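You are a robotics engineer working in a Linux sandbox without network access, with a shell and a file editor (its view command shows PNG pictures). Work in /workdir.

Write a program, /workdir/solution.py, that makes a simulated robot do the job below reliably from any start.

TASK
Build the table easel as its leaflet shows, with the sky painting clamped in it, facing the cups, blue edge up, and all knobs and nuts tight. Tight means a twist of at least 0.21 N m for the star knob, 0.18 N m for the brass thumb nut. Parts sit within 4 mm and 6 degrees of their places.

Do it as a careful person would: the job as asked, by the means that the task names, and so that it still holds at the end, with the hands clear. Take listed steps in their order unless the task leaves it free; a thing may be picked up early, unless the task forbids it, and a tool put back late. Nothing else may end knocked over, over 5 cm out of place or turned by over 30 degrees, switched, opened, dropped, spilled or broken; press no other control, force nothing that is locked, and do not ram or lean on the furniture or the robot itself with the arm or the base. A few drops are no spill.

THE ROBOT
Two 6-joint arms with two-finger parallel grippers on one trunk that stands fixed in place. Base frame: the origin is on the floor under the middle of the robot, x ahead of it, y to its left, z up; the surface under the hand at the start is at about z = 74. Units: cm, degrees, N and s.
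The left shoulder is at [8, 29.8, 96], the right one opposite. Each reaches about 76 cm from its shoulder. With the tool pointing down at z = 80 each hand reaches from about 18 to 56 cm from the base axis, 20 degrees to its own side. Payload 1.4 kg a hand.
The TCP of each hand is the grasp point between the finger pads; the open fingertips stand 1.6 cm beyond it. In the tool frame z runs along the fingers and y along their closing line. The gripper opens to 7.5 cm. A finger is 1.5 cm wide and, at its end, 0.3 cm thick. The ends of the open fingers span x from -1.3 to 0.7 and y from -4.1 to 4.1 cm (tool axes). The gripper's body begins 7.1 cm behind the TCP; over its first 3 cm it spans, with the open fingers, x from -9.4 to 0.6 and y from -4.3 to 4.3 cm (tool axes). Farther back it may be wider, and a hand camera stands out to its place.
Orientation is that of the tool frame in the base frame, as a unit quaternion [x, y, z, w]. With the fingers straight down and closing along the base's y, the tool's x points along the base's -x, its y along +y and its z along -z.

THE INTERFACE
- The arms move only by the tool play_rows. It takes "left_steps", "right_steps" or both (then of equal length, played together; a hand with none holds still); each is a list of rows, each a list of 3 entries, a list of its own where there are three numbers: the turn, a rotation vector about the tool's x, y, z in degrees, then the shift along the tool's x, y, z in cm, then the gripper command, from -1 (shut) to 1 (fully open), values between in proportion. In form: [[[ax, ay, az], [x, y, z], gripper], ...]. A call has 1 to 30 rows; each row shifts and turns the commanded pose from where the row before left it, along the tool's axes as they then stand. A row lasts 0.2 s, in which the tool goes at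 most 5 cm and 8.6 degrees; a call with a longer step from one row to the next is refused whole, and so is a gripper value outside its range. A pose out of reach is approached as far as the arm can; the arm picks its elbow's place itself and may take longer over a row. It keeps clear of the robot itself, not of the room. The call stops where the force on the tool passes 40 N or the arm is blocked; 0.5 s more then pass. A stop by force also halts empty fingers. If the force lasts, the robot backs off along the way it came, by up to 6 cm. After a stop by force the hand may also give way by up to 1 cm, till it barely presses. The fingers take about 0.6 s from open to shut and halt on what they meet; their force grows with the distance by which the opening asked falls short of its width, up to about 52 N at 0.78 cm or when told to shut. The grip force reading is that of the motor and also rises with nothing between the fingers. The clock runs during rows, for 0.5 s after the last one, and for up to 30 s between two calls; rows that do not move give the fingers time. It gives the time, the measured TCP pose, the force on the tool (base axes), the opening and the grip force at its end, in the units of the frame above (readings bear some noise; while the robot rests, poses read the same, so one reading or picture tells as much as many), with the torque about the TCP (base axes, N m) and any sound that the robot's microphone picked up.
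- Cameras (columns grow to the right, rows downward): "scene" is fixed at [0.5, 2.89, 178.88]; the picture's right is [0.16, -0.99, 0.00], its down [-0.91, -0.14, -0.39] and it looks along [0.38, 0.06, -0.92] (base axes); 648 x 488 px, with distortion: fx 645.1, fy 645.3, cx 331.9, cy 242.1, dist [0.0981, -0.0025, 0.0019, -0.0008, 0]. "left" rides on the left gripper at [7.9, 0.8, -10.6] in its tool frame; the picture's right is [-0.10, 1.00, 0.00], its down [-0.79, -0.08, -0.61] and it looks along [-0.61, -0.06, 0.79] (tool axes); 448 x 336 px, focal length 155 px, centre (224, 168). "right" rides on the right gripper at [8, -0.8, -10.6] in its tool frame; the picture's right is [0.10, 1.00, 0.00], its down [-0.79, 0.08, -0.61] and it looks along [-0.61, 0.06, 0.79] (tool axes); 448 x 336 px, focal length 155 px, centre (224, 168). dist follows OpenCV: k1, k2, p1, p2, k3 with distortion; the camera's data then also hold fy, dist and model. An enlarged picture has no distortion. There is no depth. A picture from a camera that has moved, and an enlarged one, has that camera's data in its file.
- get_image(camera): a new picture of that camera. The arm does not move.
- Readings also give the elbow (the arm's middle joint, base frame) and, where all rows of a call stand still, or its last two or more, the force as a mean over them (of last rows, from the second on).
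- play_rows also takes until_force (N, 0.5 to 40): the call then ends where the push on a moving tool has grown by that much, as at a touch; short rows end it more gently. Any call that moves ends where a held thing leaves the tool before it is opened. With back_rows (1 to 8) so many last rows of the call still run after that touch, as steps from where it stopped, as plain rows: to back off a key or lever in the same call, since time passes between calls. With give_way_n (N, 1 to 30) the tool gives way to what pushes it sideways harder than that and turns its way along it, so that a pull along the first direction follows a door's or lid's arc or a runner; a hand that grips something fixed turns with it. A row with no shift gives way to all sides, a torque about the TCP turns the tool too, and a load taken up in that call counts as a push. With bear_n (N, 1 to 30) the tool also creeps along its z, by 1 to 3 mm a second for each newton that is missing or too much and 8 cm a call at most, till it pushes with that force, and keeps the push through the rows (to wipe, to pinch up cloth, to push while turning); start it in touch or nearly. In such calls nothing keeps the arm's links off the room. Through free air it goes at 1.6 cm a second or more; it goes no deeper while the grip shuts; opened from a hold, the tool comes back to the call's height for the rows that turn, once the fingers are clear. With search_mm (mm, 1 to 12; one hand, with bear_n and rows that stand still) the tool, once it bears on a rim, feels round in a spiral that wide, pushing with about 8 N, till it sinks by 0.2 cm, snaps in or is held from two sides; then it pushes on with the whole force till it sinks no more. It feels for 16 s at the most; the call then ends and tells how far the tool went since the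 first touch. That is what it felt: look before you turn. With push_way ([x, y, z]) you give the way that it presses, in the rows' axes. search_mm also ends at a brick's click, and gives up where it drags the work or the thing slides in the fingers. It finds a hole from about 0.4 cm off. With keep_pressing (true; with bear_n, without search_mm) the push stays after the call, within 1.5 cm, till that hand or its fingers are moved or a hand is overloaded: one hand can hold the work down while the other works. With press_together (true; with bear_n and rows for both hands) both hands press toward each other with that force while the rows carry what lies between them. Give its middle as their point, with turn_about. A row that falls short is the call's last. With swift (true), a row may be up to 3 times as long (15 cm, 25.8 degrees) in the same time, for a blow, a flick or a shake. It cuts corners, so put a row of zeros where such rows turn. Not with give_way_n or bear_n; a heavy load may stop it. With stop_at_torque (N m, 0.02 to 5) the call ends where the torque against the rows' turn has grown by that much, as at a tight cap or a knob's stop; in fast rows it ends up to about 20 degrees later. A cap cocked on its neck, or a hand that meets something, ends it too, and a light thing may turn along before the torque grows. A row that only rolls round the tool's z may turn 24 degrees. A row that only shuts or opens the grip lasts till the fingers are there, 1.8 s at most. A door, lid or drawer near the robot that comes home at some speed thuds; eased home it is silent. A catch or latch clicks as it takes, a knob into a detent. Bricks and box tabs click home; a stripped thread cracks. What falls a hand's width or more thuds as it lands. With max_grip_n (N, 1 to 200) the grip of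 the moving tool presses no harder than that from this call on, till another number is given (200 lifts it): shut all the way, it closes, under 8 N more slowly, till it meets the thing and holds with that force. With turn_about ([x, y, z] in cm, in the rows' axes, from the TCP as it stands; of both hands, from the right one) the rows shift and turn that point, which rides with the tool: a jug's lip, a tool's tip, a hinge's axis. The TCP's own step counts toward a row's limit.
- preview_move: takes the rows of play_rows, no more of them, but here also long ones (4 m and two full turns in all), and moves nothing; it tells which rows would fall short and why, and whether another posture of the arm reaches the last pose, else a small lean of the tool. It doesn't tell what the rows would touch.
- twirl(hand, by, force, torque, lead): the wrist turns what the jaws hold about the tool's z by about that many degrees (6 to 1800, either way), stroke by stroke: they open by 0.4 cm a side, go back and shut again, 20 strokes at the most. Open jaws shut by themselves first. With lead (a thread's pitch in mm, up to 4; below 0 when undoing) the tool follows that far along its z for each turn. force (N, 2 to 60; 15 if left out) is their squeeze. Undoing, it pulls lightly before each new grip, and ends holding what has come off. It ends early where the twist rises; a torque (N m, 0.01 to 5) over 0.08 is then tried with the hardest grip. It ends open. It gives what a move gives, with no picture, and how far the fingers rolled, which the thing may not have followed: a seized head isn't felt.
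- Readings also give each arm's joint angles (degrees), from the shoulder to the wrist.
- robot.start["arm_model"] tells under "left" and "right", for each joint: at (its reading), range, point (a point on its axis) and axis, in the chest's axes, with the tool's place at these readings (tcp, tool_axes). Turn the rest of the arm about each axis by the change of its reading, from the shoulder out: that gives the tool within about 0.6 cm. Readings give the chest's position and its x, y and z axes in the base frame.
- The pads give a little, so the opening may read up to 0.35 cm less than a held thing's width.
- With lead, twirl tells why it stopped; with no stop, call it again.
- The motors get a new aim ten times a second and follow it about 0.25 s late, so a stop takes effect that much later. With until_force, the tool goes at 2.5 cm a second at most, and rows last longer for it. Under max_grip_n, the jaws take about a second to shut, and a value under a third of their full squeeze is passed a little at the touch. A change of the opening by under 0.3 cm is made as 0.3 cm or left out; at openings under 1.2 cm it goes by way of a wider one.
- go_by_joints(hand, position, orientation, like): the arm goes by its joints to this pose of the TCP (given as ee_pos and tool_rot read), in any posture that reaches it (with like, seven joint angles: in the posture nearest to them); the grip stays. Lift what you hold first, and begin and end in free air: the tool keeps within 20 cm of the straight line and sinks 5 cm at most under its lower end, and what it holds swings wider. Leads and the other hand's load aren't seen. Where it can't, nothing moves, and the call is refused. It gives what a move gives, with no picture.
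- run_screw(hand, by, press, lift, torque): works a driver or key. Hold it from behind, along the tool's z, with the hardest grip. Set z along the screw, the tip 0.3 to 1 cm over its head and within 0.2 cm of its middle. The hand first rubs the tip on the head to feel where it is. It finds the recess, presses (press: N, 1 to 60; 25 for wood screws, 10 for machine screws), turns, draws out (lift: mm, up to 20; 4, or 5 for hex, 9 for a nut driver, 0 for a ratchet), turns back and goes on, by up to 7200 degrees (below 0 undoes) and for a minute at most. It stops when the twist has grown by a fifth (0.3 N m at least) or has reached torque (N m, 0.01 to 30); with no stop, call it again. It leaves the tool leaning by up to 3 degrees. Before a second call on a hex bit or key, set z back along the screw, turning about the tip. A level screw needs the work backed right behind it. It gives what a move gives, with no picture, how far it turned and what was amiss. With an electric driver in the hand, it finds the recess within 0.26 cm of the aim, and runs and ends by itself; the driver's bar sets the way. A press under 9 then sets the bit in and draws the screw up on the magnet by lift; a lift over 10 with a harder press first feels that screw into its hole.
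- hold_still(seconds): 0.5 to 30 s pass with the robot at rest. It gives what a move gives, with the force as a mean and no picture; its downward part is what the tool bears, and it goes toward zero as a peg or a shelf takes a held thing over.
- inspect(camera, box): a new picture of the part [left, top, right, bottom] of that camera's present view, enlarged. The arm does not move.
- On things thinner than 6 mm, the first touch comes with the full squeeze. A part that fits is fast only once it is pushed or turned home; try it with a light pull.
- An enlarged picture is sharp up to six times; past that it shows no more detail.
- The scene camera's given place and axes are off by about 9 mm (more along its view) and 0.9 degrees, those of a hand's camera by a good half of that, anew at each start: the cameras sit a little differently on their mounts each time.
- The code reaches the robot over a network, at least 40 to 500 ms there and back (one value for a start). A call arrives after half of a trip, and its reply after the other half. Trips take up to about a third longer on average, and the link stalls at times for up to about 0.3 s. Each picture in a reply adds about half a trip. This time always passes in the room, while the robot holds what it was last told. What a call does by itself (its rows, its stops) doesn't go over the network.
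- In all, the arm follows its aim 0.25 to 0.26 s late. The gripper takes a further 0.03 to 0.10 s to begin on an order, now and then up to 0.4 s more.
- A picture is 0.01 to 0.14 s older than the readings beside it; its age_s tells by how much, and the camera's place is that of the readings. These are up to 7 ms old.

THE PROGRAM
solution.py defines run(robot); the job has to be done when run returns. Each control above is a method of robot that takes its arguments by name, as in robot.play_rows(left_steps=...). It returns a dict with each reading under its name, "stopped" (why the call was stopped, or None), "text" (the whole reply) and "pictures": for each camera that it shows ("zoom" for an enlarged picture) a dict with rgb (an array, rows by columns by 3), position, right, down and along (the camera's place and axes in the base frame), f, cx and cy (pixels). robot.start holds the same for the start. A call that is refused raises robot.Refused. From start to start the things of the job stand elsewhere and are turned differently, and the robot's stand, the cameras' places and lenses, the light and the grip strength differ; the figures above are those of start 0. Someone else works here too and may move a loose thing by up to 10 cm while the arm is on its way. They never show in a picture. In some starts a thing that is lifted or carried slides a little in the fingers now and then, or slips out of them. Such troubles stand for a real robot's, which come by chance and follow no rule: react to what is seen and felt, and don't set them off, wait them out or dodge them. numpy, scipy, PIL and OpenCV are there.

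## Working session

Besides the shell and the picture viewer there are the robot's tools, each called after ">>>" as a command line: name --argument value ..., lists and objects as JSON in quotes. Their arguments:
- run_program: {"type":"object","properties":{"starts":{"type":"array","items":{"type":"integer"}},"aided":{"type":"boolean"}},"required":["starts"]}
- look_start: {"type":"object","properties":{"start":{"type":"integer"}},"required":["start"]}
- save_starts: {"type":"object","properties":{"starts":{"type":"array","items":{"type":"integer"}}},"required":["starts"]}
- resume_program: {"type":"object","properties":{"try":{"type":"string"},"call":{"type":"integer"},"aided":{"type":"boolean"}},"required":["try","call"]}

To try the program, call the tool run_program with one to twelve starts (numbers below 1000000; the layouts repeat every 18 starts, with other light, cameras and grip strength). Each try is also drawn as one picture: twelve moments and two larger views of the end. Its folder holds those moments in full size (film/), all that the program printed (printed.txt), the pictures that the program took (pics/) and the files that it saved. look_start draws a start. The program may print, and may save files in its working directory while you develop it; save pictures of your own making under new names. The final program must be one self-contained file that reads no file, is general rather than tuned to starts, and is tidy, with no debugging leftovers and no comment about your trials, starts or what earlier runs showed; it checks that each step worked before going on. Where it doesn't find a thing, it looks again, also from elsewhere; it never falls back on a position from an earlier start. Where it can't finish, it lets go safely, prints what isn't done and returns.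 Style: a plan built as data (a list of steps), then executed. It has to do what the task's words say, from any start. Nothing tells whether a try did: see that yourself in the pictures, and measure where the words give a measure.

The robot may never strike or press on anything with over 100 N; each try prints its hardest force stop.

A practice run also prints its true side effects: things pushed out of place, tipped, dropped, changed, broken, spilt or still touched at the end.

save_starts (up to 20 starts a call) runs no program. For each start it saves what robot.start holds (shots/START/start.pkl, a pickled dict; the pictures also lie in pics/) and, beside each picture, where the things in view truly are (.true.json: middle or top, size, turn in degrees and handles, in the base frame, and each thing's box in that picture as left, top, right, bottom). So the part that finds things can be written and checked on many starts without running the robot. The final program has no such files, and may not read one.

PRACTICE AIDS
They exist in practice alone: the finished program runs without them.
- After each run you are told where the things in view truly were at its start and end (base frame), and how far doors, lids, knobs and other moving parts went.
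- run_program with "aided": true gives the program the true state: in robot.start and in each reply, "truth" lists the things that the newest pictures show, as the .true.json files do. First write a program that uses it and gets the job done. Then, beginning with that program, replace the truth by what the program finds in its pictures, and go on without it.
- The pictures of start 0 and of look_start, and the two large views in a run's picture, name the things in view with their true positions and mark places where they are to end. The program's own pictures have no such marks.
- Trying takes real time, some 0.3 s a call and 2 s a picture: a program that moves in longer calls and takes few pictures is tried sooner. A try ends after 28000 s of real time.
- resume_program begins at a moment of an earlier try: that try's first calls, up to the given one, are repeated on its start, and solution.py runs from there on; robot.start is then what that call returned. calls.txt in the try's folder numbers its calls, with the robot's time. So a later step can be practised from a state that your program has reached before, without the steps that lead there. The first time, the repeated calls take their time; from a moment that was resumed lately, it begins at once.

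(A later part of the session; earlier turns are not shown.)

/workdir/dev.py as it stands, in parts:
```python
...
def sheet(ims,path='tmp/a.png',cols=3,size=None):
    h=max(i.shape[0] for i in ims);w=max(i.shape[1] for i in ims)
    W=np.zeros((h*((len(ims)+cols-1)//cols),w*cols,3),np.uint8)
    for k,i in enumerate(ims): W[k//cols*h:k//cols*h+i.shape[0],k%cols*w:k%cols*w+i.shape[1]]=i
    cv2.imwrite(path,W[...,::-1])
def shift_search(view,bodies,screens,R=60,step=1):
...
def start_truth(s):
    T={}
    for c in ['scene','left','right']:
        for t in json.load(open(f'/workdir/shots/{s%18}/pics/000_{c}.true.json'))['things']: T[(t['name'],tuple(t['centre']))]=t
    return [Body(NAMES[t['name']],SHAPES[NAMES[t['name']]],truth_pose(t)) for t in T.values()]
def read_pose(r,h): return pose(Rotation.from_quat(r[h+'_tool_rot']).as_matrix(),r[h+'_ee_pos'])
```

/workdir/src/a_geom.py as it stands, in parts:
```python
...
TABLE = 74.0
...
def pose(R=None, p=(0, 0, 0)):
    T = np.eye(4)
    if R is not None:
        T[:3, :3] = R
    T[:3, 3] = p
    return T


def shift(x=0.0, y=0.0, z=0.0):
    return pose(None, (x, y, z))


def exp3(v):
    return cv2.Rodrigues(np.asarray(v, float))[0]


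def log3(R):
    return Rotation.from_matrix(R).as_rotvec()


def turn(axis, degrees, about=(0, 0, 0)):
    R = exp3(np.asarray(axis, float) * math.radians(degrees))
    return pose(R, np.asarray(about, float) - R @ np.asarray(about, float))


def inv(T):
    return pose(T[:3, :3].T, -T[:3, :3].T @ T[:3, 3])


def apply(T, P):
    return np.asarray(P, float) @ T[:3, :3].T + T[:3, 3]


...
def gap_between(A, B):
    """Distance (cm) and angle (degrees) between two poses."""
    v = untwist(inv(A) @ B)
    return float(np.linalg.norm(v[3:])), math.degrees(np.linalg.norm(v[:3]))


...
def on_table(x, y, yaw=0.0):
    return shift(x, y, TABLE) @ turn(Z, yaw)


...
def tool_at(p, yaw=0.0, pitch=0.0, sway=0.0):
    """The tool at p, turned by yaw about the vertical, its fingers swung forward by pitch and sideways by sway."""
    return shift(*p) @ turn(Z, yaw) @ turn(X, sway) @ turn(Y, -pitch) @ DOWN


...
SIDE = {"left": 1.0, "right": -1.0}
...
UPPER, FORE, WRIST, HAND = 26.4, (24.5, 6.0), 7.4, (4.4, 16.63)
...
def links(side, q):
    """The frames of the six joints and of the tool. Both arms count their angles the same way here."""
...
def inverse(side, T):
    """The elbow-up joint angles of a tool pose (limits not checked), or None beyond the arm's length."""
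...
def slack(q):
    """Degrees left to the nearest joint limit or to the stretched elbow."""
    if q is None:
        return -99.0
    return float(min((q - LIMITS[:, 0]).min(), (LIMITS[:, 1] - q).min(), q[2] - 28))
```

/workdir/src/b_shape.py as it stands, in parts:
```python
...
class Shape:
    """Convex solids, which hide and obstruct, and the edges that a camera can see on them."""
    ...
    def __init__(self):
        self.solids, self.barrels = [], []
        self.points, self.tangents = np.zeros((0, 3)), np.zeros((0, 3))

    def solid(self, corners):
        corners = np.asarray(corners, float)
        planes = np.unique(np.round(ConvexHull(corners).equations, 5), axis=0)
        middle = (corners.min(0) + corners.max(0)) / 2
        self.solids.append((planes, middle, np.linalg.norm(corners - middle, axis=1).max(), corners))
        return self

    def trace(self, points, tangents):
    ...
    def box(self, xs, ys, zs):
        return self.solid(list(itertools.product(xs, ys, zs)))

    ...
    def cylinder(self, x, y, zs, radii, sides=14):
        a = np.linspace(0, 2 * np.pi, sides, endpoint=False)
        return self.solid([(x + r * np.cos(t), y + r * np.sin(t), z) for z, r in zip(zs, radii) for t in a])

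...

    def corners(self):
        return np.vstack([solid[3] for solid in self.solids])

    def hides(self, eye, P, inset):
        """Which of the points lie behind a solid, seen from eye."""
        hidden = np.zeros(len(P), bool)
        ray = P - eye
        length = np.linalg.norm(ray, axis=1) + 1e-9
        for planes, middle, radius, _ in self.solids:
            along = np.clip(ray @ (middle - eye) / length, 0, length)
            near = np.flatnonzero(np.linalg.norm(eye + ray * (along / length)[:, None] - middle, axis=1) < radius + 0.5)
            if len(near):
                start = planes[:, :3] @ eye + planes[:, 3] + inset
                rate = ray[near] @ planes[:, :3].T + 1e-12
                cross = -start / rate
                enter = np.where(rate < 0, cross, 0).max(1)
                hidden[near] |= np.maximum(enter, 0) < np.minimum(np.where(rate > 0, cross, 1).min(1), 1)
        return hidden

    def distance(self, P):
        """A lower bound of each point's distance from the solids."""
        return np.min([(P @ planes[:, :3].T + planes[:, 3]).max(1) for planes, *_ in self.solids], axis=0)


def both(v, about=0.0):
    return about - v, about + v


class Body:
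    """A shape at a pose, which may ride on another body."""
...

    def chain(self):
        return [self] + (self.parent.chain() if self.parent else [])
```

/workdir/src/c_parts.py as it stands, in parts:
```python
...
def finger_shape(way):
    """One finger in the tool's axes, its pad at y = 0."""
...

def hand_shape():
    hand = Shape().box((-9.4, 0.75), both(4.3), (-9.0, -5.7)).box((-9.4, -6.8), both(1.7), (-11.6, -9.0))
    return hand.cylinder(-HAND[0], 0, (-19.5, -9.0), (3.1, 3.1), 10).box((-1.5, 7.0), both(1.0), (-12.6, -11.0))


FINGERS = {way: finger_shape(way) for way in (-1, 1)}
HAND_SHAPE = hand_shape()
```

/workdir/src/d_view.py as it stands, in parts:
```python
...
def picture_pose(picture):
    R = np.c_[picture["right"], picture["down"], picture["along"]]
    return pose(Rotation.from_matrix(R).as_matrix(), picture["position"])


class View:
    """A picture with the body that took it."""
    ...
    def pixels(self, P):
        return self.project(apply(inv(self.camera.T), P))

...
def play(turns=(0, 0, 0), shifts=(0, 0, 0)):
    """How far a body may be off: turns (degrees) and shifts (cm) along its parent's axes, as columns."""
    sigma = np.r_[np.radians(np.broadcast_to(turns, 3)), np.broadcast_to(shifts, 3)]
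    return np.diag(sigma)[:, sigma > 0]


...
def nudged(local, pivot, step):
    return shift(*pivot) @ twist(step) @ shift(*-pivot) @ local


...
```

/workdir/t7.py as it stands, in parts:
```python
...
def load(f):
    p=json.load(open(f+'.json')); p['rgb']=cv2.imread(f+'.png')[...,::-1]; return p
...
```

```bash
cd /workdir
cat > t13.py <<'E'
exec(open('dev.py').read())
out=pickle.load(open('tmp/calib.pkl','rb'))
def feats(side,q,mode):
    F=links(side,q); p=F[6][:3,3]; axes=[F[i][:3,k] for i,k in enumerate((2,1,1,1,0,2))]
    J=np.array([np.r_[a,np.cross(a,p-F[i][:3,3])] for i,a in enumerate(axes)]).T
    mids=[apply(F[1],(0,0,15)),apply(F[2],(14,0,5)),apply(F[3],(4,0,-4)),apply(F[6],(-4,0,-9))]; m=[1.3,1.0,.5,.8]
    tau=[sum(mm*np.cross(c-F[i][:3,3],(0,0,-9.8))@axes[i]/100 for k,(c,mm) in enumerate(zip(mids,m)) if k+1>=min(i,4)) for i in range(6)]
    R=F[6][:3,:3]; cols=[]; 
    if 'q' in mode: cols+= [J*math.radians(2)]
    if 'g' in mode: cols+= [J[:,1:5]*np.array(tau[1:5])*np.radians([.3,.3,1,1])]
    if 'r' in mode: cols+= [np.r_[R,np.zeros((3,3))]*math.radians(2)]
    if 't' in mode: cols+= [np.r_[np.zeros((3,3)),R]*.3]
    if 'w' in mode: cols+= [np.r_[np.zeros((3,3)),np.eye(3)]*.3]
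    if 'W' in mode: cols+= [np.r_[np.eye(3),np.zeros((3,3))]*.02]
    if 's' in mode: cols+= [J*(q-np.array([0,15,95,60,0,0]))/60*math.radians(.7)]
    return np.hstack(cols)
for s in out:
  for h in SIDE:
    D=[(Tr,Tt,sd) for hh,Tr,Tt,sd,r in out[s] if hh==h and np.degrees(sd[:3]).max()<.4]
    if len(D)<5: continue
    for mode in ('q','qg','qgt','qgr','qgtr','rtw','qgtrwW','qgtrwWs'):
        A=[];b=[];S=[]
        for Tr,Tt,sd in D:
            sg=np.hypot(sd,np.r_[[.003]*3,[.07]*3]); A.append(feats(h,inverse(h,Tr),mode)); b.append(np.r_[log3(Tt[:3,:3]@Tr[:3,:3].T),Tt[:3,3]-Tr[:3,3]]); S.append(sg)
        res=[]
        for k in range(len(D)):
            I=[i for i in range(len(D)) if gap_between(D[i][0],D[k][0])[0]>1.5]
            M=np.vstack([A[i]/S[i][:,None] for i in I]); y=np.concatenate([b[i]/S[i] for i in I]); x=np.linalg.solve(M.T@M+np.eye(M.shape[1]),M.T@y)
            res.append(b[k]-A[k]@x)
        res=np.array(res); rms=np.sqrt((res**2).mean(0)); print(s,h,len(D),'%-8s'%mode,np.degrees(rms[:3]),rms[3:], x[:16] if mode=='qgtr' else '')
E
python t13.py
```

```text
12 left 31 q        [0.36 1.3  0.2 ] [0.49 0.18 0.12] 
12 left 31 qg       [0.29 1.37 0.22] [0.46 0.16 0.15] 
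12 left 31 qgt      [0.29 1.38 0.22] [0.45 0.16 0.16] 
12 left 31 qgr      [0.28 1.36 0.19] [0.47 0.16 0.15] 
12 left 31 qgtr     [0.28 1.35 0.18] [0.46 0.17 0.15] [-0.15 -0.11 -0.55 -0.19  0.71  0.54  0.18  0.99  0.28 -0.17  0.03 -0.19 -0.54 -0.82 -0.01 -0.47]
12 left 31 rtw      [0.66 1.59 0.32] [0.5  0.14 0.13] 
12 left 31 qgtrwW   [0.31 1.39 0.18] [0.48 0.14 0.12] 
12 left 31 qgtrwWs  [0.33 1.37 0.21] [0.48 0.14 0.11] 
12 right 15 q        [0.51 0.58 0.47] [0.61 0.85 0.8 ] 
12 right 15 qg       [0.84 1.08 0.61] [0.46 0.74 0.45] 
12 right 15 qgt      [0.59 0.65 0.51] [0.4  0.36 0.38] 
12 right 15 qgr      [0.8  0.85 0.78] [0.43 0.74 0.47] 
12 right 15 qgtr     [0.61 0.65 0.52] [0.4  0.36 0.38] [-0.02  0.76 -0.56  1.15 -0.82 -1.   -0.48  0.08 -0.1   0.52 -0.1   0.16  0.5  -2.59  0.97  4.69]
12 right 15 rtw      [1.16 1.23 0.73] [0.42 0.38 0.52] 
12 right 15 qgtrwW   [0.61 0.7  0.54] [0.38 0.41 0.41] 
12 right 15 qgtrwWs  [0.55 0.74 0.59] [0.35 0.38 0.39] 
9 left 30 q        [0.42 0.33 0.12] [0.13 0.16 0.1 ] 
9 left 30 qg       [0.35 0.25 0.14] [0.12 0.13 0.08] 
9 left 30 qgt      [0.35 0.27 0.14] [0.12 0.11 0.08] 
9 left 30 qgr      [0.35 0.22 0.13] [0.12 0.13 0.08] 
9 left 30 qgtr     [0.36 0.23 0.12] [0.12 0.11 0.07] [ 0.08 -0.12 -0.31  0.04  0.16  0.65  0.23  0.48  0.49 -0.55 -0.06 -0.14 -0.58 -0.5  -0.13 -0.23]
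9 left 30 rtw      [0.6  0.38 0.15] [0.11 0.14 0.1 ] 
9 left 30 qgtrwW   [0.14 0.14 0.1 ] [0.08 0.1  0.06] 
9 left 30 qgtrwWs  [0.14 0.14 0.11] [0.08 0.1  0.07] 
9 right 31 q        [0.34 0.38 0.3 ] [0.22 0.14 0.12] 
9 right 31 qg       [0.39 0.35 0.3 ] [0.22 0.13 0.11] 
9 right 31 qgt      [0.35 0.34 0.3 ] [0.14 0.1  0.12] 
9 right 31 qgr      [0.27 0.32 0.27] [0.14 0.1  0.12] 
9 right 31 qgtr     [0.26 0.33 0.27] [0.13 0.1  0.11] [-0.33  0.22  0.54 -0.18  1.08 -0.03  0.1  -0.65  0.55  0.21 -0.04 -0.23  0.33 -0.39 -0.58 -0.84]
9 right 31 rtw      [0.88 1.17 0.53] [0.17 0.15 0.26] 
9 right 31 qgtrwW   [0.21 0.28 0.21] [0.11 0.12 0.1 ] 
9 right 31 qgtrwWs  [0.21 0.29 0.23] [0.11 0.12 0.1 ] 
3 left 32 q        [0.25 0.34 0.13] [0.22 0.26 0.09] 
3 left 32 qg       [0.27 0.36 0.17] [0.18 0.23 0.08] 
3 left 32 qgt      [0.23 0.33 0.14] [0.15 0.2  0.09] 
3 left 32 qgr      [0.28 0.34 0.2 ] [0.18 0.22 0.08] 
3 left 32 qgtr     [0.22 0.3  0.11] [0.15 0.19 0.08] [ 0.24  0.47 -1.2   0.68 -0.56 -0.51 -0.07  0.76  0.59  0.03 -0.12 -0.07  0.34 -0.73  0.33  0.79]
3 left 32 rtw      [0.88 0.91 0.31] [0.14 0.24 0.17] 
3 left 32 qgtrwW   [0.18 0.28 0.11] [0.1  0.1  0.06] 
3 left 32 qgtrwWs  [0.18 0.28 0.11] [0.1  0.11 0.06] 
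3 right 29 q        [0.54 0.53 0.3 ] [0.21 0.25 0.18] 
3 right 29 qg       [0.62 0.4  0.29] [0.17 0.24 0.12] 
3 right 29 qgt      [0.52 0.43 0.29] [0.18 0.22 0.1 ] 
3 right 29 qgr      [0.43 0.37 0.26] [0.17 0.24 0.09] 
3 right 29 qgtr     [0.41 0.39 0.24] [0.17 0.22 0.09] [ 0.91 -0.41  0.66 -0.97 -1.16  0.88  0.26 -0.62  0.22  0.63  0.15 -0.3  -0.75  0.17 -0.24 -1.02]
3 right 29 rtw      [1.43 1.57 0.39] [0.16 0.39 0.21] 
3 right 29 qgtrwW   [0.2  0.19 0.15] [0.09 0.12 0.07] 
3 right 29 qgtrwWs  [0.2  0.2  0.16] [0.08 0.13 0.08] 
```

```bash
cd /workdir && python - <<'E'
s=open('src/b_shape.py').read()
s=s.replace('''    def hides(self, eye, P, inset):''','''    def cloud(self, spacing):
        """Points all over the solids' surface."""
        P = []
        for *_, corners in self.solids:
            for a, b, c in corners[ConvexHull(corners).simplices]:
                n = math.ceil(2 * np.linalg.norm([a - b, b - c, c - a], axis=1).max() / spacing)
                i, j = (k.reshape(-1, 1) / n for k in np.triu_indices(n + 1))
                P.append(a + (j - i) * (b - a) + i * (c - a))
        P = np.vstack([self.corners()] + P)
        first = np.unique(np.floor(P / spacing + 0.37), axis=0, return_index=True)[1]
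        return np.unique(np.vstack([self.corners(), P[first]]).round(3), axis=0)

    def hides(self, eye, P, inset):''')
s=s.replace('''    def chain(self):''','''    def bounds(self):
        corners = apply(self.T, self.shape.corners())
        return corners.min(0), corners.max(0)

    def chain(self):''')
open('src/b_shape.py','w').write(s)
s=open('src/c_parts.py').read()
i=s.index('def hand_shape')
s=s[:i]+'''def hand_shape():
    hand = Shape().box((-9.4, 0.75), both(4.3), (-9.0, -5.7)).box((-9.4, -6.8), both(1.7), (-11.6, -9.0))
    return hand.cylinder(-HAND[0], 0, (-19.5, -9.0), (3.1, 3.1), 10)


def lens_shape(side):
    """The hand's camera and its boom, in the tool's axes."""
    mount = MOUNTS[side]
    cube = apply(mount, list(itertools.product(both(1.3), both(1.3), (-2.7, 0))))
    return Shape().solid(cube).solid([apply(mount, (0, 0, -1.4)) * (k, k, 1) + (0, y, z) for k in (0, 1)
                                      for y in both(0.7) for z in both(0.7)])


MOUNTS = {"left": pose(exp3(np.radians([-28.43, -31.40, 91.77])), (7.94, 0.78, -10.67)),
          "right": pose(exp3(np.radians([-30.56, -27.77, 81.10])), (7.92, -0.76, -10.66))}
FINGERS = {way: finger_shape(way) for way in (-1, 1)}
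HAND_SHAPE = hand_shape()
LIMBS = [Shape().cylinder(0, 0, (-14, 4.5), (5, 5), 8),
         Shape().box(both(3), both(3.2), (0, 20)).box(both(3.8), both(4.2), (18, 30.2)),
         Shape().box((-3.5, 6), both(4.2), (-3.5, 9.5)).box((5, 24.5), both(3), (3, 9)),
         Shape().box((-3, 6), both(3.8), (-3.2, 3.2)).box((3, 10.3), both(3.2), (-10.6, -2)),
         Shape().box(both(3.2), both(3.2), (-3, 3))]
STAND = Shape().box((-14, 16.3), both(43.3), (78, 83)).cylinder(-4.4, 0.6, (83, 150), (4.5, 4.5), 8)
'''
open('src/c_parts.py','w').write(s)
E
cat > t14.py <<'E'
exec(open('dev.py').read())
ims=[]
for s in (7,16,0,5):
    st=pickle.load(open(f'shots/{s}/start.pkl','rb')); p=st['pictures']['scene']
    v=View(p,Body('camera',None,picture_pose(p)))
    B=[b for b in start_truth(s) if b.kind in('base','beam','upright','ledge','clamp','rail')]
    shift_search(v,B,B,R=22); fit([v],B,{v.camera:play(1,1)},B)
    im=cv2.resize((255*(v.rgb/255)**.6).astype(np.uint8),None,fx=1.5,fy=1.5)
    for h in SIDE:
        F=links(h,inverse(h,read_pose(st,h)))
        for sh,T in list(zip(LIMBS,F))+[(HAND_SHAPE,F[6]),(lens_shape(h),F[6])]:
            for *_,c in sh.solids:
                U=(v.pixels(apply(T,c))+.5)*1.5-.5
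                cv2.polylines(im,[cv2.convexHull(U.astype(np.int32))],True,(255,0,0),1)
    ims.append(im)
sheet(ims,cols=2)
print([len(s.cloud(d)) for s,d in ((FINGERS[1],.8),(HAND_SHAPE,1.2),(lens_shape('left'),1.2),(LIMBS[1],3),(LIMBS[2],3),(LIMBS[3],2))])
E
python t14.py
```

```text
[300, 391, 82, 105, 118, 164]
```

View /workdir/tmp/a.png

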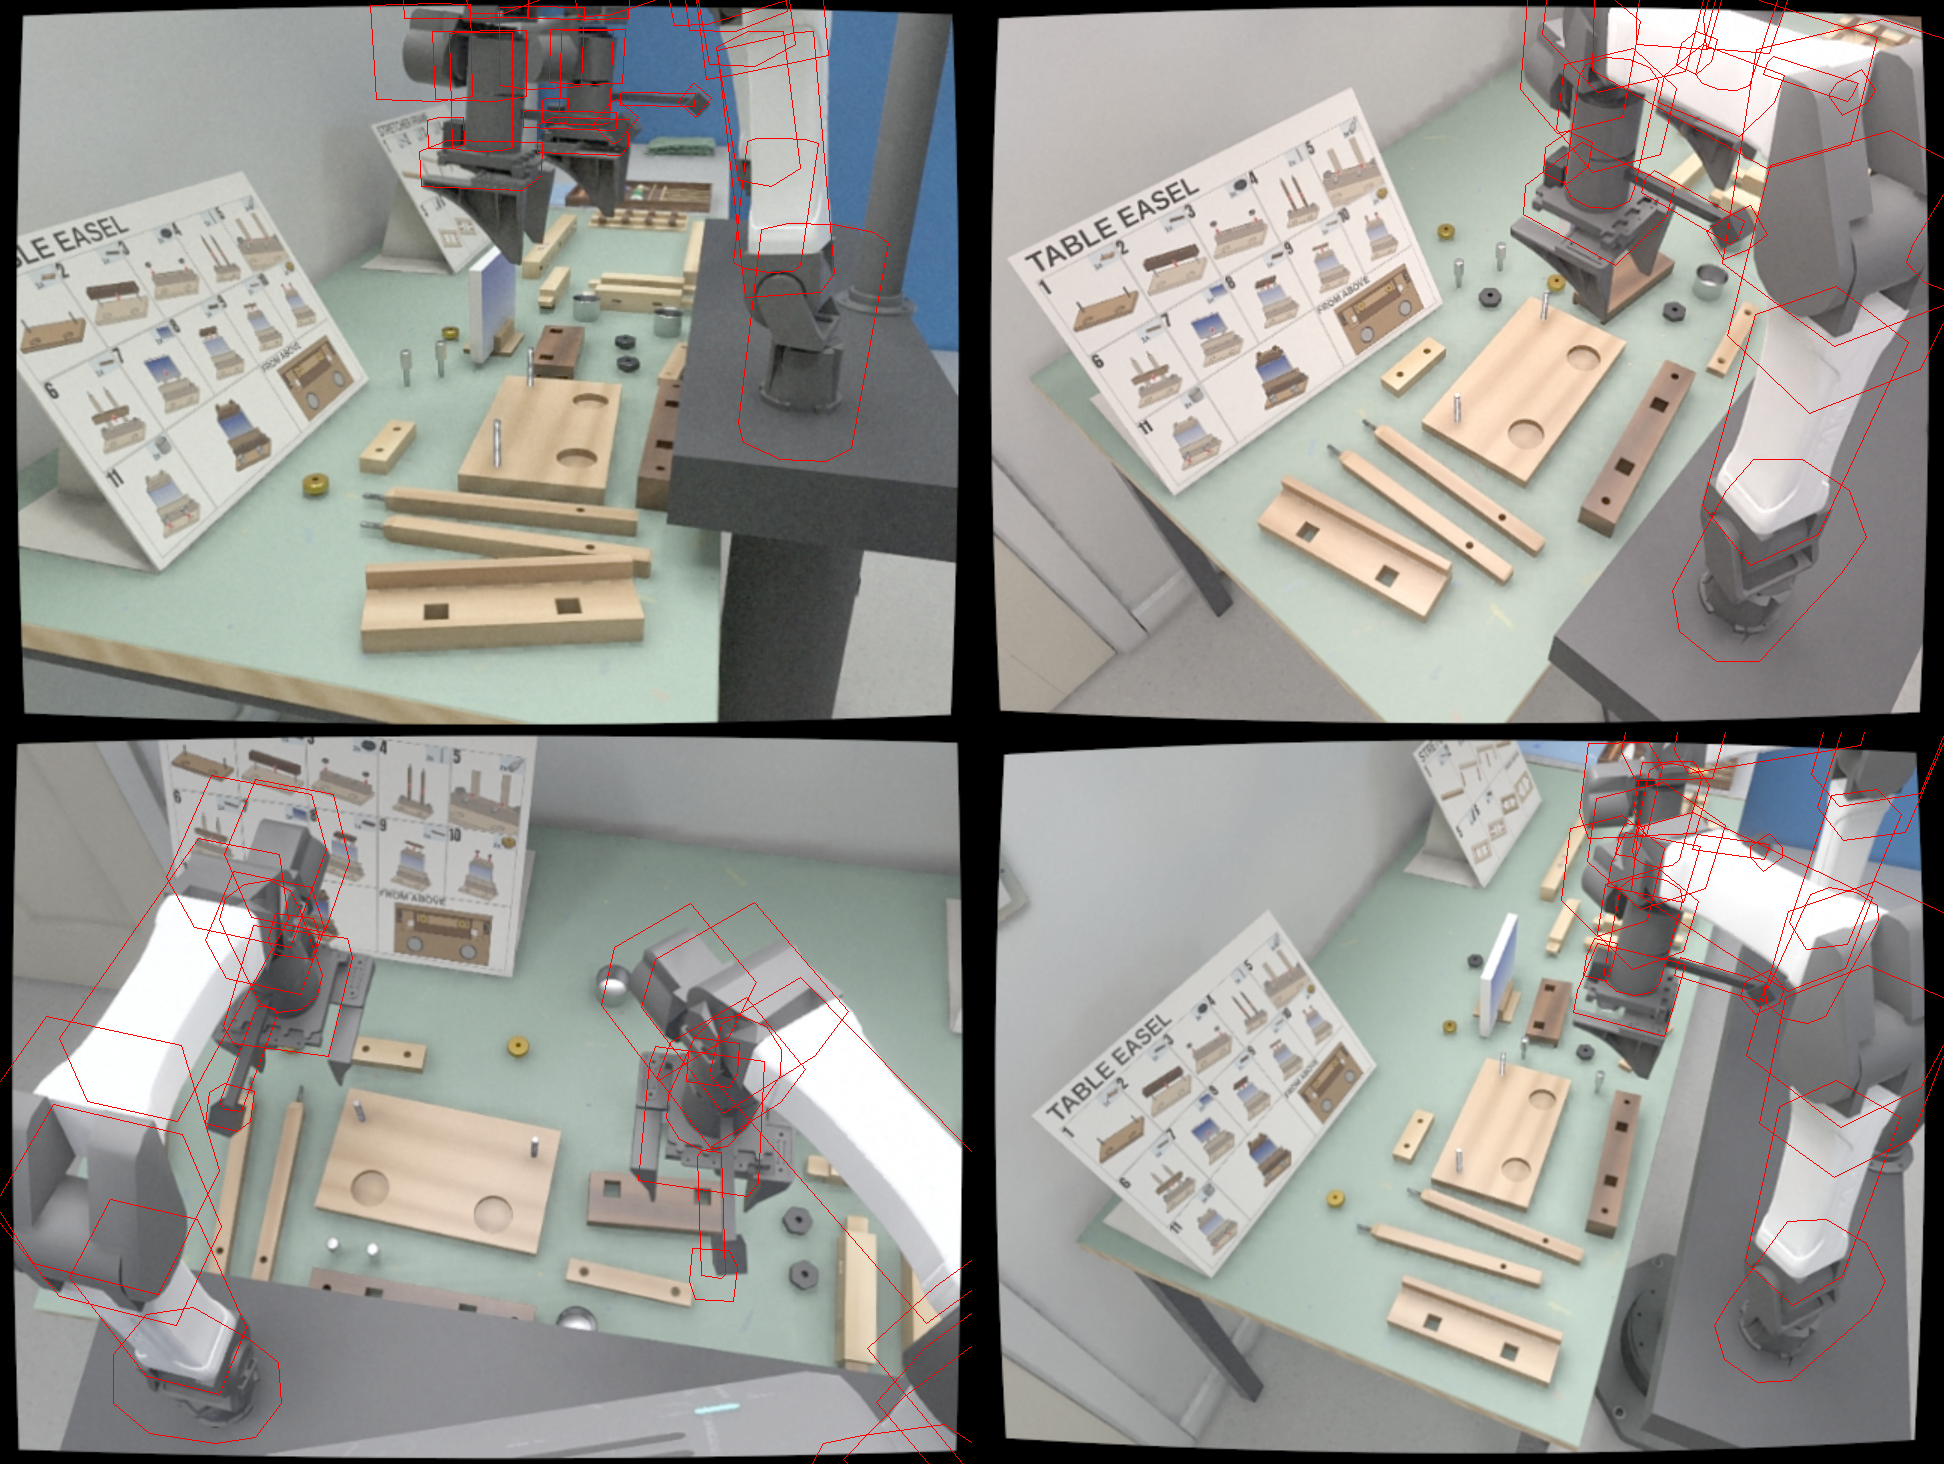

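```bash
cd /workdir && cat > src/e_arm.py <<'E'


# ---------------------------------------------------------------- an arm as it truly stands

JOINT_AXES = (2, 1, 1, 1, 0, 2)
WEIGHTS = ((1, (0, 0, 15), 1.3), (2, (14, 0, 5), 1.0), (3, (4, 0, -4), 0.5), (6, (-4, 0, -9), 0.8))
ERRORS, PASSING = 28, slice(22, 28)
FINGER_CLOUDS = {way: FINGERS[way].cloud(0.8) for way in FINGERS}
LIMB_CLOUDS = {2: LIMBS[2].cloud(3.0), 3: LIMBS[3].cloud(2.2)}


def error_terms(F):
    """How the tool is turned and shifted from its reading by one standard deviation of each of the arm's errors.

    They are: the joints' zeros, their sag, the hand's seat, the stand's, and a rest that passes as the arm moves."""
    R, p = F[6][:3, :3], F[6][:3, 3]
    axes = np.array([frame[:3, k] for frame, k in zip(F, JOINT_AXES)])
    origins = np.array([frame[:3, 3] for frame in F[:6]])
    J = np.r_[axes.T, np.cross(axes, p - origins).T]
    centres = np.array([apply(F[i], c) for i, c, _ in WEIGHTS])
    borne = np.triu(np.ones((4, 4))) * [mass for *_, mass in WEIGHTS]
    arms = borne @ centres - borne.sum(1)[:, None] * origins[1:5]
    torques = 0.098 * (arms[:, 0] * axes[1:5, 1] - arms[:, 1] * axes[1:5, 0])
    return np.hstack([J * math.radians(1.7), J[:, 1:5] * torques * np.radians([0.3, 0.3, 1, 1]),
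                      np.kron(np.diag([math.radians(1.5), 0.35]), R), play(1.0, 0.35), play(0.25, 0.12)])


class Arm:
    """One arm: its readings, what is known of their errors, and its bodies."""

    def __init__(self, side):
        self.side, self.errors = side, np.zeros(ERRORS)
        self.reading, self.gap, self.grip, self.load = np.eye(4), 7.5, 1.0, None
        self.tool = Body("tool", None, np.eye(4))
        self.camera = Body("camera", None, MOUNTS[side], self.tool)
        self.fingers = [Body("robot", FINGERS[way], np.eye(4), self.tool) for way in (-1, 1)]
        self.hand = [Body("robot", shape, np.eye(4), self.tool) for shape in (HAND_SHAPE, lens_shape(side))]
        self.limbs = [Body("robot", shape, np.eye(4)) for shape in LIMBS]
        self.hand_cloud = np.vstack([body.shape.cloud(1.3) for body in self.hand])

    @property
    def q(self):
        return inverse(self.side, self.reading)

    def bodies(self):
        return self.fingers + self.hand + self.limbs

    def tool_of(self, F):
        return nudged(F[6], F[6][:3, 3], error_terms(F) @ self.errors)

    def update(self):
        F = links(self.side, self.q)
        self.tool.local = self.tool_of(F)
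        for way, finger in zip((-1, 1), self.fingers):
            finger.local = shift(y=way * self.gap / 2)
        for limb, frame in zip(self.limbs, F):
            limb.local = frame

    def joints_for(self, T, rounds=2):
        """The joint readings with which the tool is truly at T."""
        aim, q = T, inverse(self.side, T)
        for _ in range(rounds):
            if q is not None:
                aim = aim @ inv(self.tool_of(links(self.side, q))) @ T
                q = inverse(self.side, aim)
        return q

    def room(self, qs, gap, obstacles, load=None):
        """The least clearance (cm) of the arm, and of points that it carries, over these postures."""
        fingers = np.vstack([FINGER_CLOUDS[way] + (0, way * gap / 2, 0) for way in (-1, 1)])
        carried = np.vstack([fingers, self.hand_cloud] + ([] if load is None else [load]))
        pad = np.r_[0.06 * (1.55 - fingers[:, 2]), np.full(len(self.hand_cloud), 0.5), np.zeros(0 if load is None else len(load)),
                    np.full(sum(map(len, LIMB_CLOUDS.values())), 0.5)]
        clouds, least = [], 9.0
        for q in qs:
            F = links(self.side, q)
            hand = apply(self.tool_of(F), carried)
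            clouds += [hand] + [apply(F[i], cloud) for i, cloud in LIMB_CLOUDS.items()]
            for i in range(3):
                least = min(least, LIMBS[i].distance(apply(inv(F[i]), hand[len(fingers)::3])).min() + 1.0)
        return min(least, clearance(np.vstack(clouds), obstacles, np.tile(pad, len(qs))))


def clearance(P, obstacles, pad=0.0):
    """How far the points keep from the table and the obstacles, less their pads; from 3 cm on, all is one."""
    d = P[:, 2] - TABLE
    low, high = P.min(0) - 3.5, P.max(0) + 3.5
    for body in obstacles:
        lo, hi = body.bounds()
        if np.all(lo < high) and np.all(hi > low):
            near = np.flatnonzero(P[:, 2] < hi[2] + 3.5)
            for k in (0, 1):
                near = near[np.abs(P[near, k] - (lo[k] + hi[k]) / 2) < (hi[k] - lo[k]) / 2 + 3.5]
            if len(near):
                d[near] = np.minimum(d[near], body.shape.distance(apply(inv(body.T), P[near])))
    return min(3.0, float((d - pad).min()))
E
python - <<'E'
s=open('/workdir/src/b_shape.py').read()
s=s.replace('''        self.solids, self.barrels = [], []
''','''        self.solids, self.barrels, self.corners = [], [], np.zeros((0, 3))
''').replace('''.max(), corners))
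''','''.max(), corners))
        self.corners = np.vstack([self.corners, corners])
''').replace('''    def corners(self):
        return np.vstack([solid[3] for solid in self.solids])

''','').replace('corners()','corners')
open('/workdir/src/b_shape.py','w').write(s)
E
cat > t15.py <<'E'
exec(open('dev.py').read())
def grasp(point,yaw,pitch,depth=0.0): return tool_at(point,yaw,pitch)@shift(-0.2,0,-depth)
LY=turn(X,90)
FOOT=BOARD+BEAM-SOCKET; PEGZ=FOOT+CROSS_HOLE; SHELF=PEGZ+.7
G={'beam':[shift(0,STUD_Y,BOARD)],'upright':[shift(k*5,STUD_Y,FOOT) for k in(-1,1)],
 'peg':[shift(k*5,STUD_Y+1.5,PEGZ)@turn(X,90) for k in(-1,1)],'ledge':[shift(0,STUD_Y-LEDGE_Y,SHELF)],
 'painting':[shift(0,STUD_Y-LEDGE_Y-.83,SHELF+LEDGE)],'clamp':[shift(0,STUD_Y-CLAMP_Y,SHELF+LEDGE+12.3)],'rail':[shift(0,STUD_Y,FOOT+24)],
 'nut':[shift(k*5,STUD_Y,FOOT+25.2) for k in(-1,1)]}
TOP=FOOT+POST_TIP
spec={ # grasps, symmetries, way out, distance, gap
 'upright':([turn(X,90)@turn(Z,90)@grasp((h,0,0),0,p,.5) for h in (9,) for p in (-25,-15,0)],[0,180],Z,4.5,3),
 'peg':([grasp((0,0,3.9),0,p,.9) for p in (-35,-25,0,30)],range(0,360,30),-Y,4,2.6),
 'ledge':([grasp((-8.5*k,0,1.3),90-90*k,p,.7) for k in (1,-1) for p in (47,)],[0],Z,TOP-SHELF+.5,6.6),
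 'painting':([grasp((0,0,12.3),y,p,.6) for y in (0,180) for p in (20,30,45)],[0],Z,4,3),
 'clamp':([grasp((0,0,1.3),y,p,.7) for y in (0,180) for p in (-20,0,15,30,45)],[0],Z,TOP-(SHELF+LEDGE+12.3)+.5,6.8),
 'rail':([grasp((0,0,.7),y,p,1.) for y in (0,180) for p in (-20,0,15,30,45)],[0],Z,3,3.6),
 'nut':([grasp((0,0,1.05),0,p,.9) for p in (25,)],range(0,360,15),Z,1.5,3.6)}
arms={h:Arm(h) for h in SIDE}; stand=Body('robot',STAND,np.eye(4))
def feas(E,kind,goal,obs,arm):
    gs,sy,way,dist,gap=spec[kind]; best=-99; n=0
    for g in gs:
        for a in sy:
            Ts=[E@shift(*(way*d))@goal@turn(Z,a)@g for d in (dist,dist/2,0)]
            qs=[inverse(arm.side,T) for T in Ts]; sl=min(slack(q) for q in qs)
            if sl>max(best,0) or (kind=='nut' and sl>4):
                if arm.room(qs,gap,obs)>0: best=max(best,sl); n+=1
    return n*15 if kind=='nut' else max(best,0)
if __name__=='__main__':
  for yaw in (-90,-115,-65):
    print('yaw',yaw)
    for y in (22,16,10,4,-2):
      row=[]
      for x in (30,35,40,45):
        E=on_table(x,y,yaw); obs=[stand,Body('base',SHAPES['base'],E)]; txt=''
        for kind in G:
            if kind!='beam':
                r=[min(feas(E,kind,g,obs,arms[h]) for g in G[kind]) for h in SIDE]
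                txt+=' %s%d/%d'%(kind[0].upper() if kind!='painting' else 'A',*r)
            obs+=[Body(kind,SHAPES[kind],E@g) for g in G[kind]]
        print(x,y,txt)
E
time python t15.py
```

```text
yaw -90
30 22  U0/8 P0/0 L0/36 A8/0 C0/0 R0/0 N135/0
35 22  U6/13 P0/0 L0/18 A7/0 C0/0 R0/0 N135/0
40 22  U17/0 P20/41 L0/0 A4/0 C0/0 R0/0 N120/0
45 22  U29/0 P28/43 L0/0 A0/0 C0/0 R0/0 N90/0
30 16  U2/24 P0/0 L0/40 A16/0 C11/22 R10/20 N135/0
35 16  U10/21 P0/0 L0/33 A13/0 C8/0 R7/0 N120/0
40 16  U21/25 P23/48 L0/15 A9/0 C3/0 R2/0 N105/0
45 16  U32/24 P31/46 L0/0 A1/0 C0/0 R0/0 N45/0
30 10  U11/28 P0/0 L5/38 A21/21 C22/36 R21/35 N120/0
35 10  U18/31 P0/0 L4/32 A18/4 C18/25 R17/22 N105/0
40 10  U27/35 P34/42 L0/24 A12/0 C12/0 R11/0 N90/0
45 10  U38/34 P38/50 L0/0 A3/0 C1/0 R0/0 N0/0
30 4  U23/29 P0/0 L19/32 A25/25 C30/36 R29/35 N105/0
35 4  U29/33 P0/0 L15/27 A20/19 C25/30 R24/28 N75/0
40 4  U37/37 P31/45 L10/20 A13/5 C18/20 R16/15 N0/0
45 4  U46/41 P39/49 L0/8 A0/0 C4/0 R0/0 N0/0
30 -2  U30/27 P0/0 L29/22 A26/25 C35/32 R34/31 N60/105
35 -2  U34/33 P0/0 L25/19 A20/20 C29/27 R28/26 N0/60
40 -2  U38/40 P44/35 L18/13 A10/13 C21/19 R18/18 N0/0
45 -2  U42/45 P50/43 L7/3 A0/0 C0/0 R0/0 N0/0
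yaw -115
30 22  U0/0 P0/0 L0/51 A4/0 C0/10 R0/12 N135/0
35 22  U7/0 P0/0 L0/44 A4/0 C0/0 R0/0 N135/0
40 22  U17/0 P18/20 L0/32 A3/0 C0/0 R0/0 N105/0
45 22  U28/0 P27/26 L0/13 A0/0 C0/0 R0/0 N75/0
30 16  U3/0 P0/0 L0/46 A3/9 C0/38 R0/39 N135/0
35 16  U14/0 P0/0 L0/51 A0/0 C0/25 R0/25 N135/0
40 16  U23/0 P24/23 L0/48 A0/0 C0/0 R0/0 N120/0
45 16  U34/0 P27/29 L0/34 A0/0 C0/0 R0/0 N60/0
30 10  U9/0 P0/0 L0/35 A7/30 C0/48 R0/48 N120/0
35 10  U18/0 P0/0 L0/43 A1/23 C0/44 R0/44 N120/0
40 10  U29/0 P24/27 L0/48 A0/0 C0/29 R0/29 N105/0
45 10  U41/3 P34/34 L0/44 A0/0 C0/3 R0/0 N0/0
30 4  U17/0 P0/0 L0/25 A10/34 C4/48 R3/48 N105/30
35 4  U26/23 P0/0 L0/35 A3/30 C0/46 R0/46 N90/0
40 4  U36/24 P31/32 L0/46 A0/24 C0/42 R0/41 N15/0
45 4  U47/16 P39/37 L0/43 A0/0 C0/26 R0/25 N0/0
30 -2  U28/0 P0/0 L0/19 A10/34 C9/46 R7/46 N75/90
35 -2  U36/23 P0/0 L0/29 A0/32 C0/45 R0/44 N0/60
40 -2  U45/25 P43/33 L0/41 A0/27 C0/41 R0/41 N0/0
45 -2  U52/27 P51/37 L0/39 A0/19 C0/36 R0/35 N0/0
yaw -65
30 22  U0/34 P0/0 L0/0 A21/0 C19/0 R19/0 N135/0
35 22  U9/41 P0/0 L4/0 A22/0 C22/0 R21/0 N120/0
40 22  U18/37 P29/54 L8/0 A20/0 C22/0 R21/0 N105/0
45 22  U29/31 P31/44 L9/0 A16/0 C19/0 R18/0 N75/0
30 16  U0/44 P0/0 L13/0 A27/0 C31/0 R30/0 N120/0
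35 16  U18/49 P0/0 L18/0 A27/0 C32/0 R31/0 N120/0
40 16  U26/49 P27/59 L20/0 A24/0 C30/0 R30/0 N90/0
45 16  U35/48 P33/57 L20/0 A20/0 C27/0 R26/0 N15/0
30 10  U0/46 P0/0 L17/1 A32/0 C39/6 R39/0 N120/0
35 10  U25/51 P0/0 L28/0 A30/0 C39/0 R38/0 N105/0
40 10  U28/56 P36/51 L31/0 A27/0 C37/0 R36/0 N75/0
45 10  U31/58 P39/60 L30/0 A21/0 C33/0 R32/0 N0/0
30 4  U0/32 P0/0 L18/0 A34/9 C45/9 R45/7 N105/30
35 4  U24/40 P0/0 L28/0 A32/0 C44/0 R43/0 N75/0
40 4  U26/49 P34/46 L39/0 A28/0 C41/0 R40/0 N0/0
45 4  U28/54 P36/50 L37/0 A20/0 C36/0 R35/0 N0/0
30 -2  U0/21 P0/0 L23/0 A34/10 C48/6 R48/5 N75/105
35 -2  U23/29 P0/0 L33/0 A31/2 C46/0 R45/0 N0/75
40 -2  U24/39 P33/35 L44/0 A25/0 C42/0 R41/0 N0/0
45 -2  U26/49 P38/43 L42/0 A6/0 C31/0 R29/0 N0/0
real	0m8.243s
user	0m8.298s
sys	0m0.085s
```

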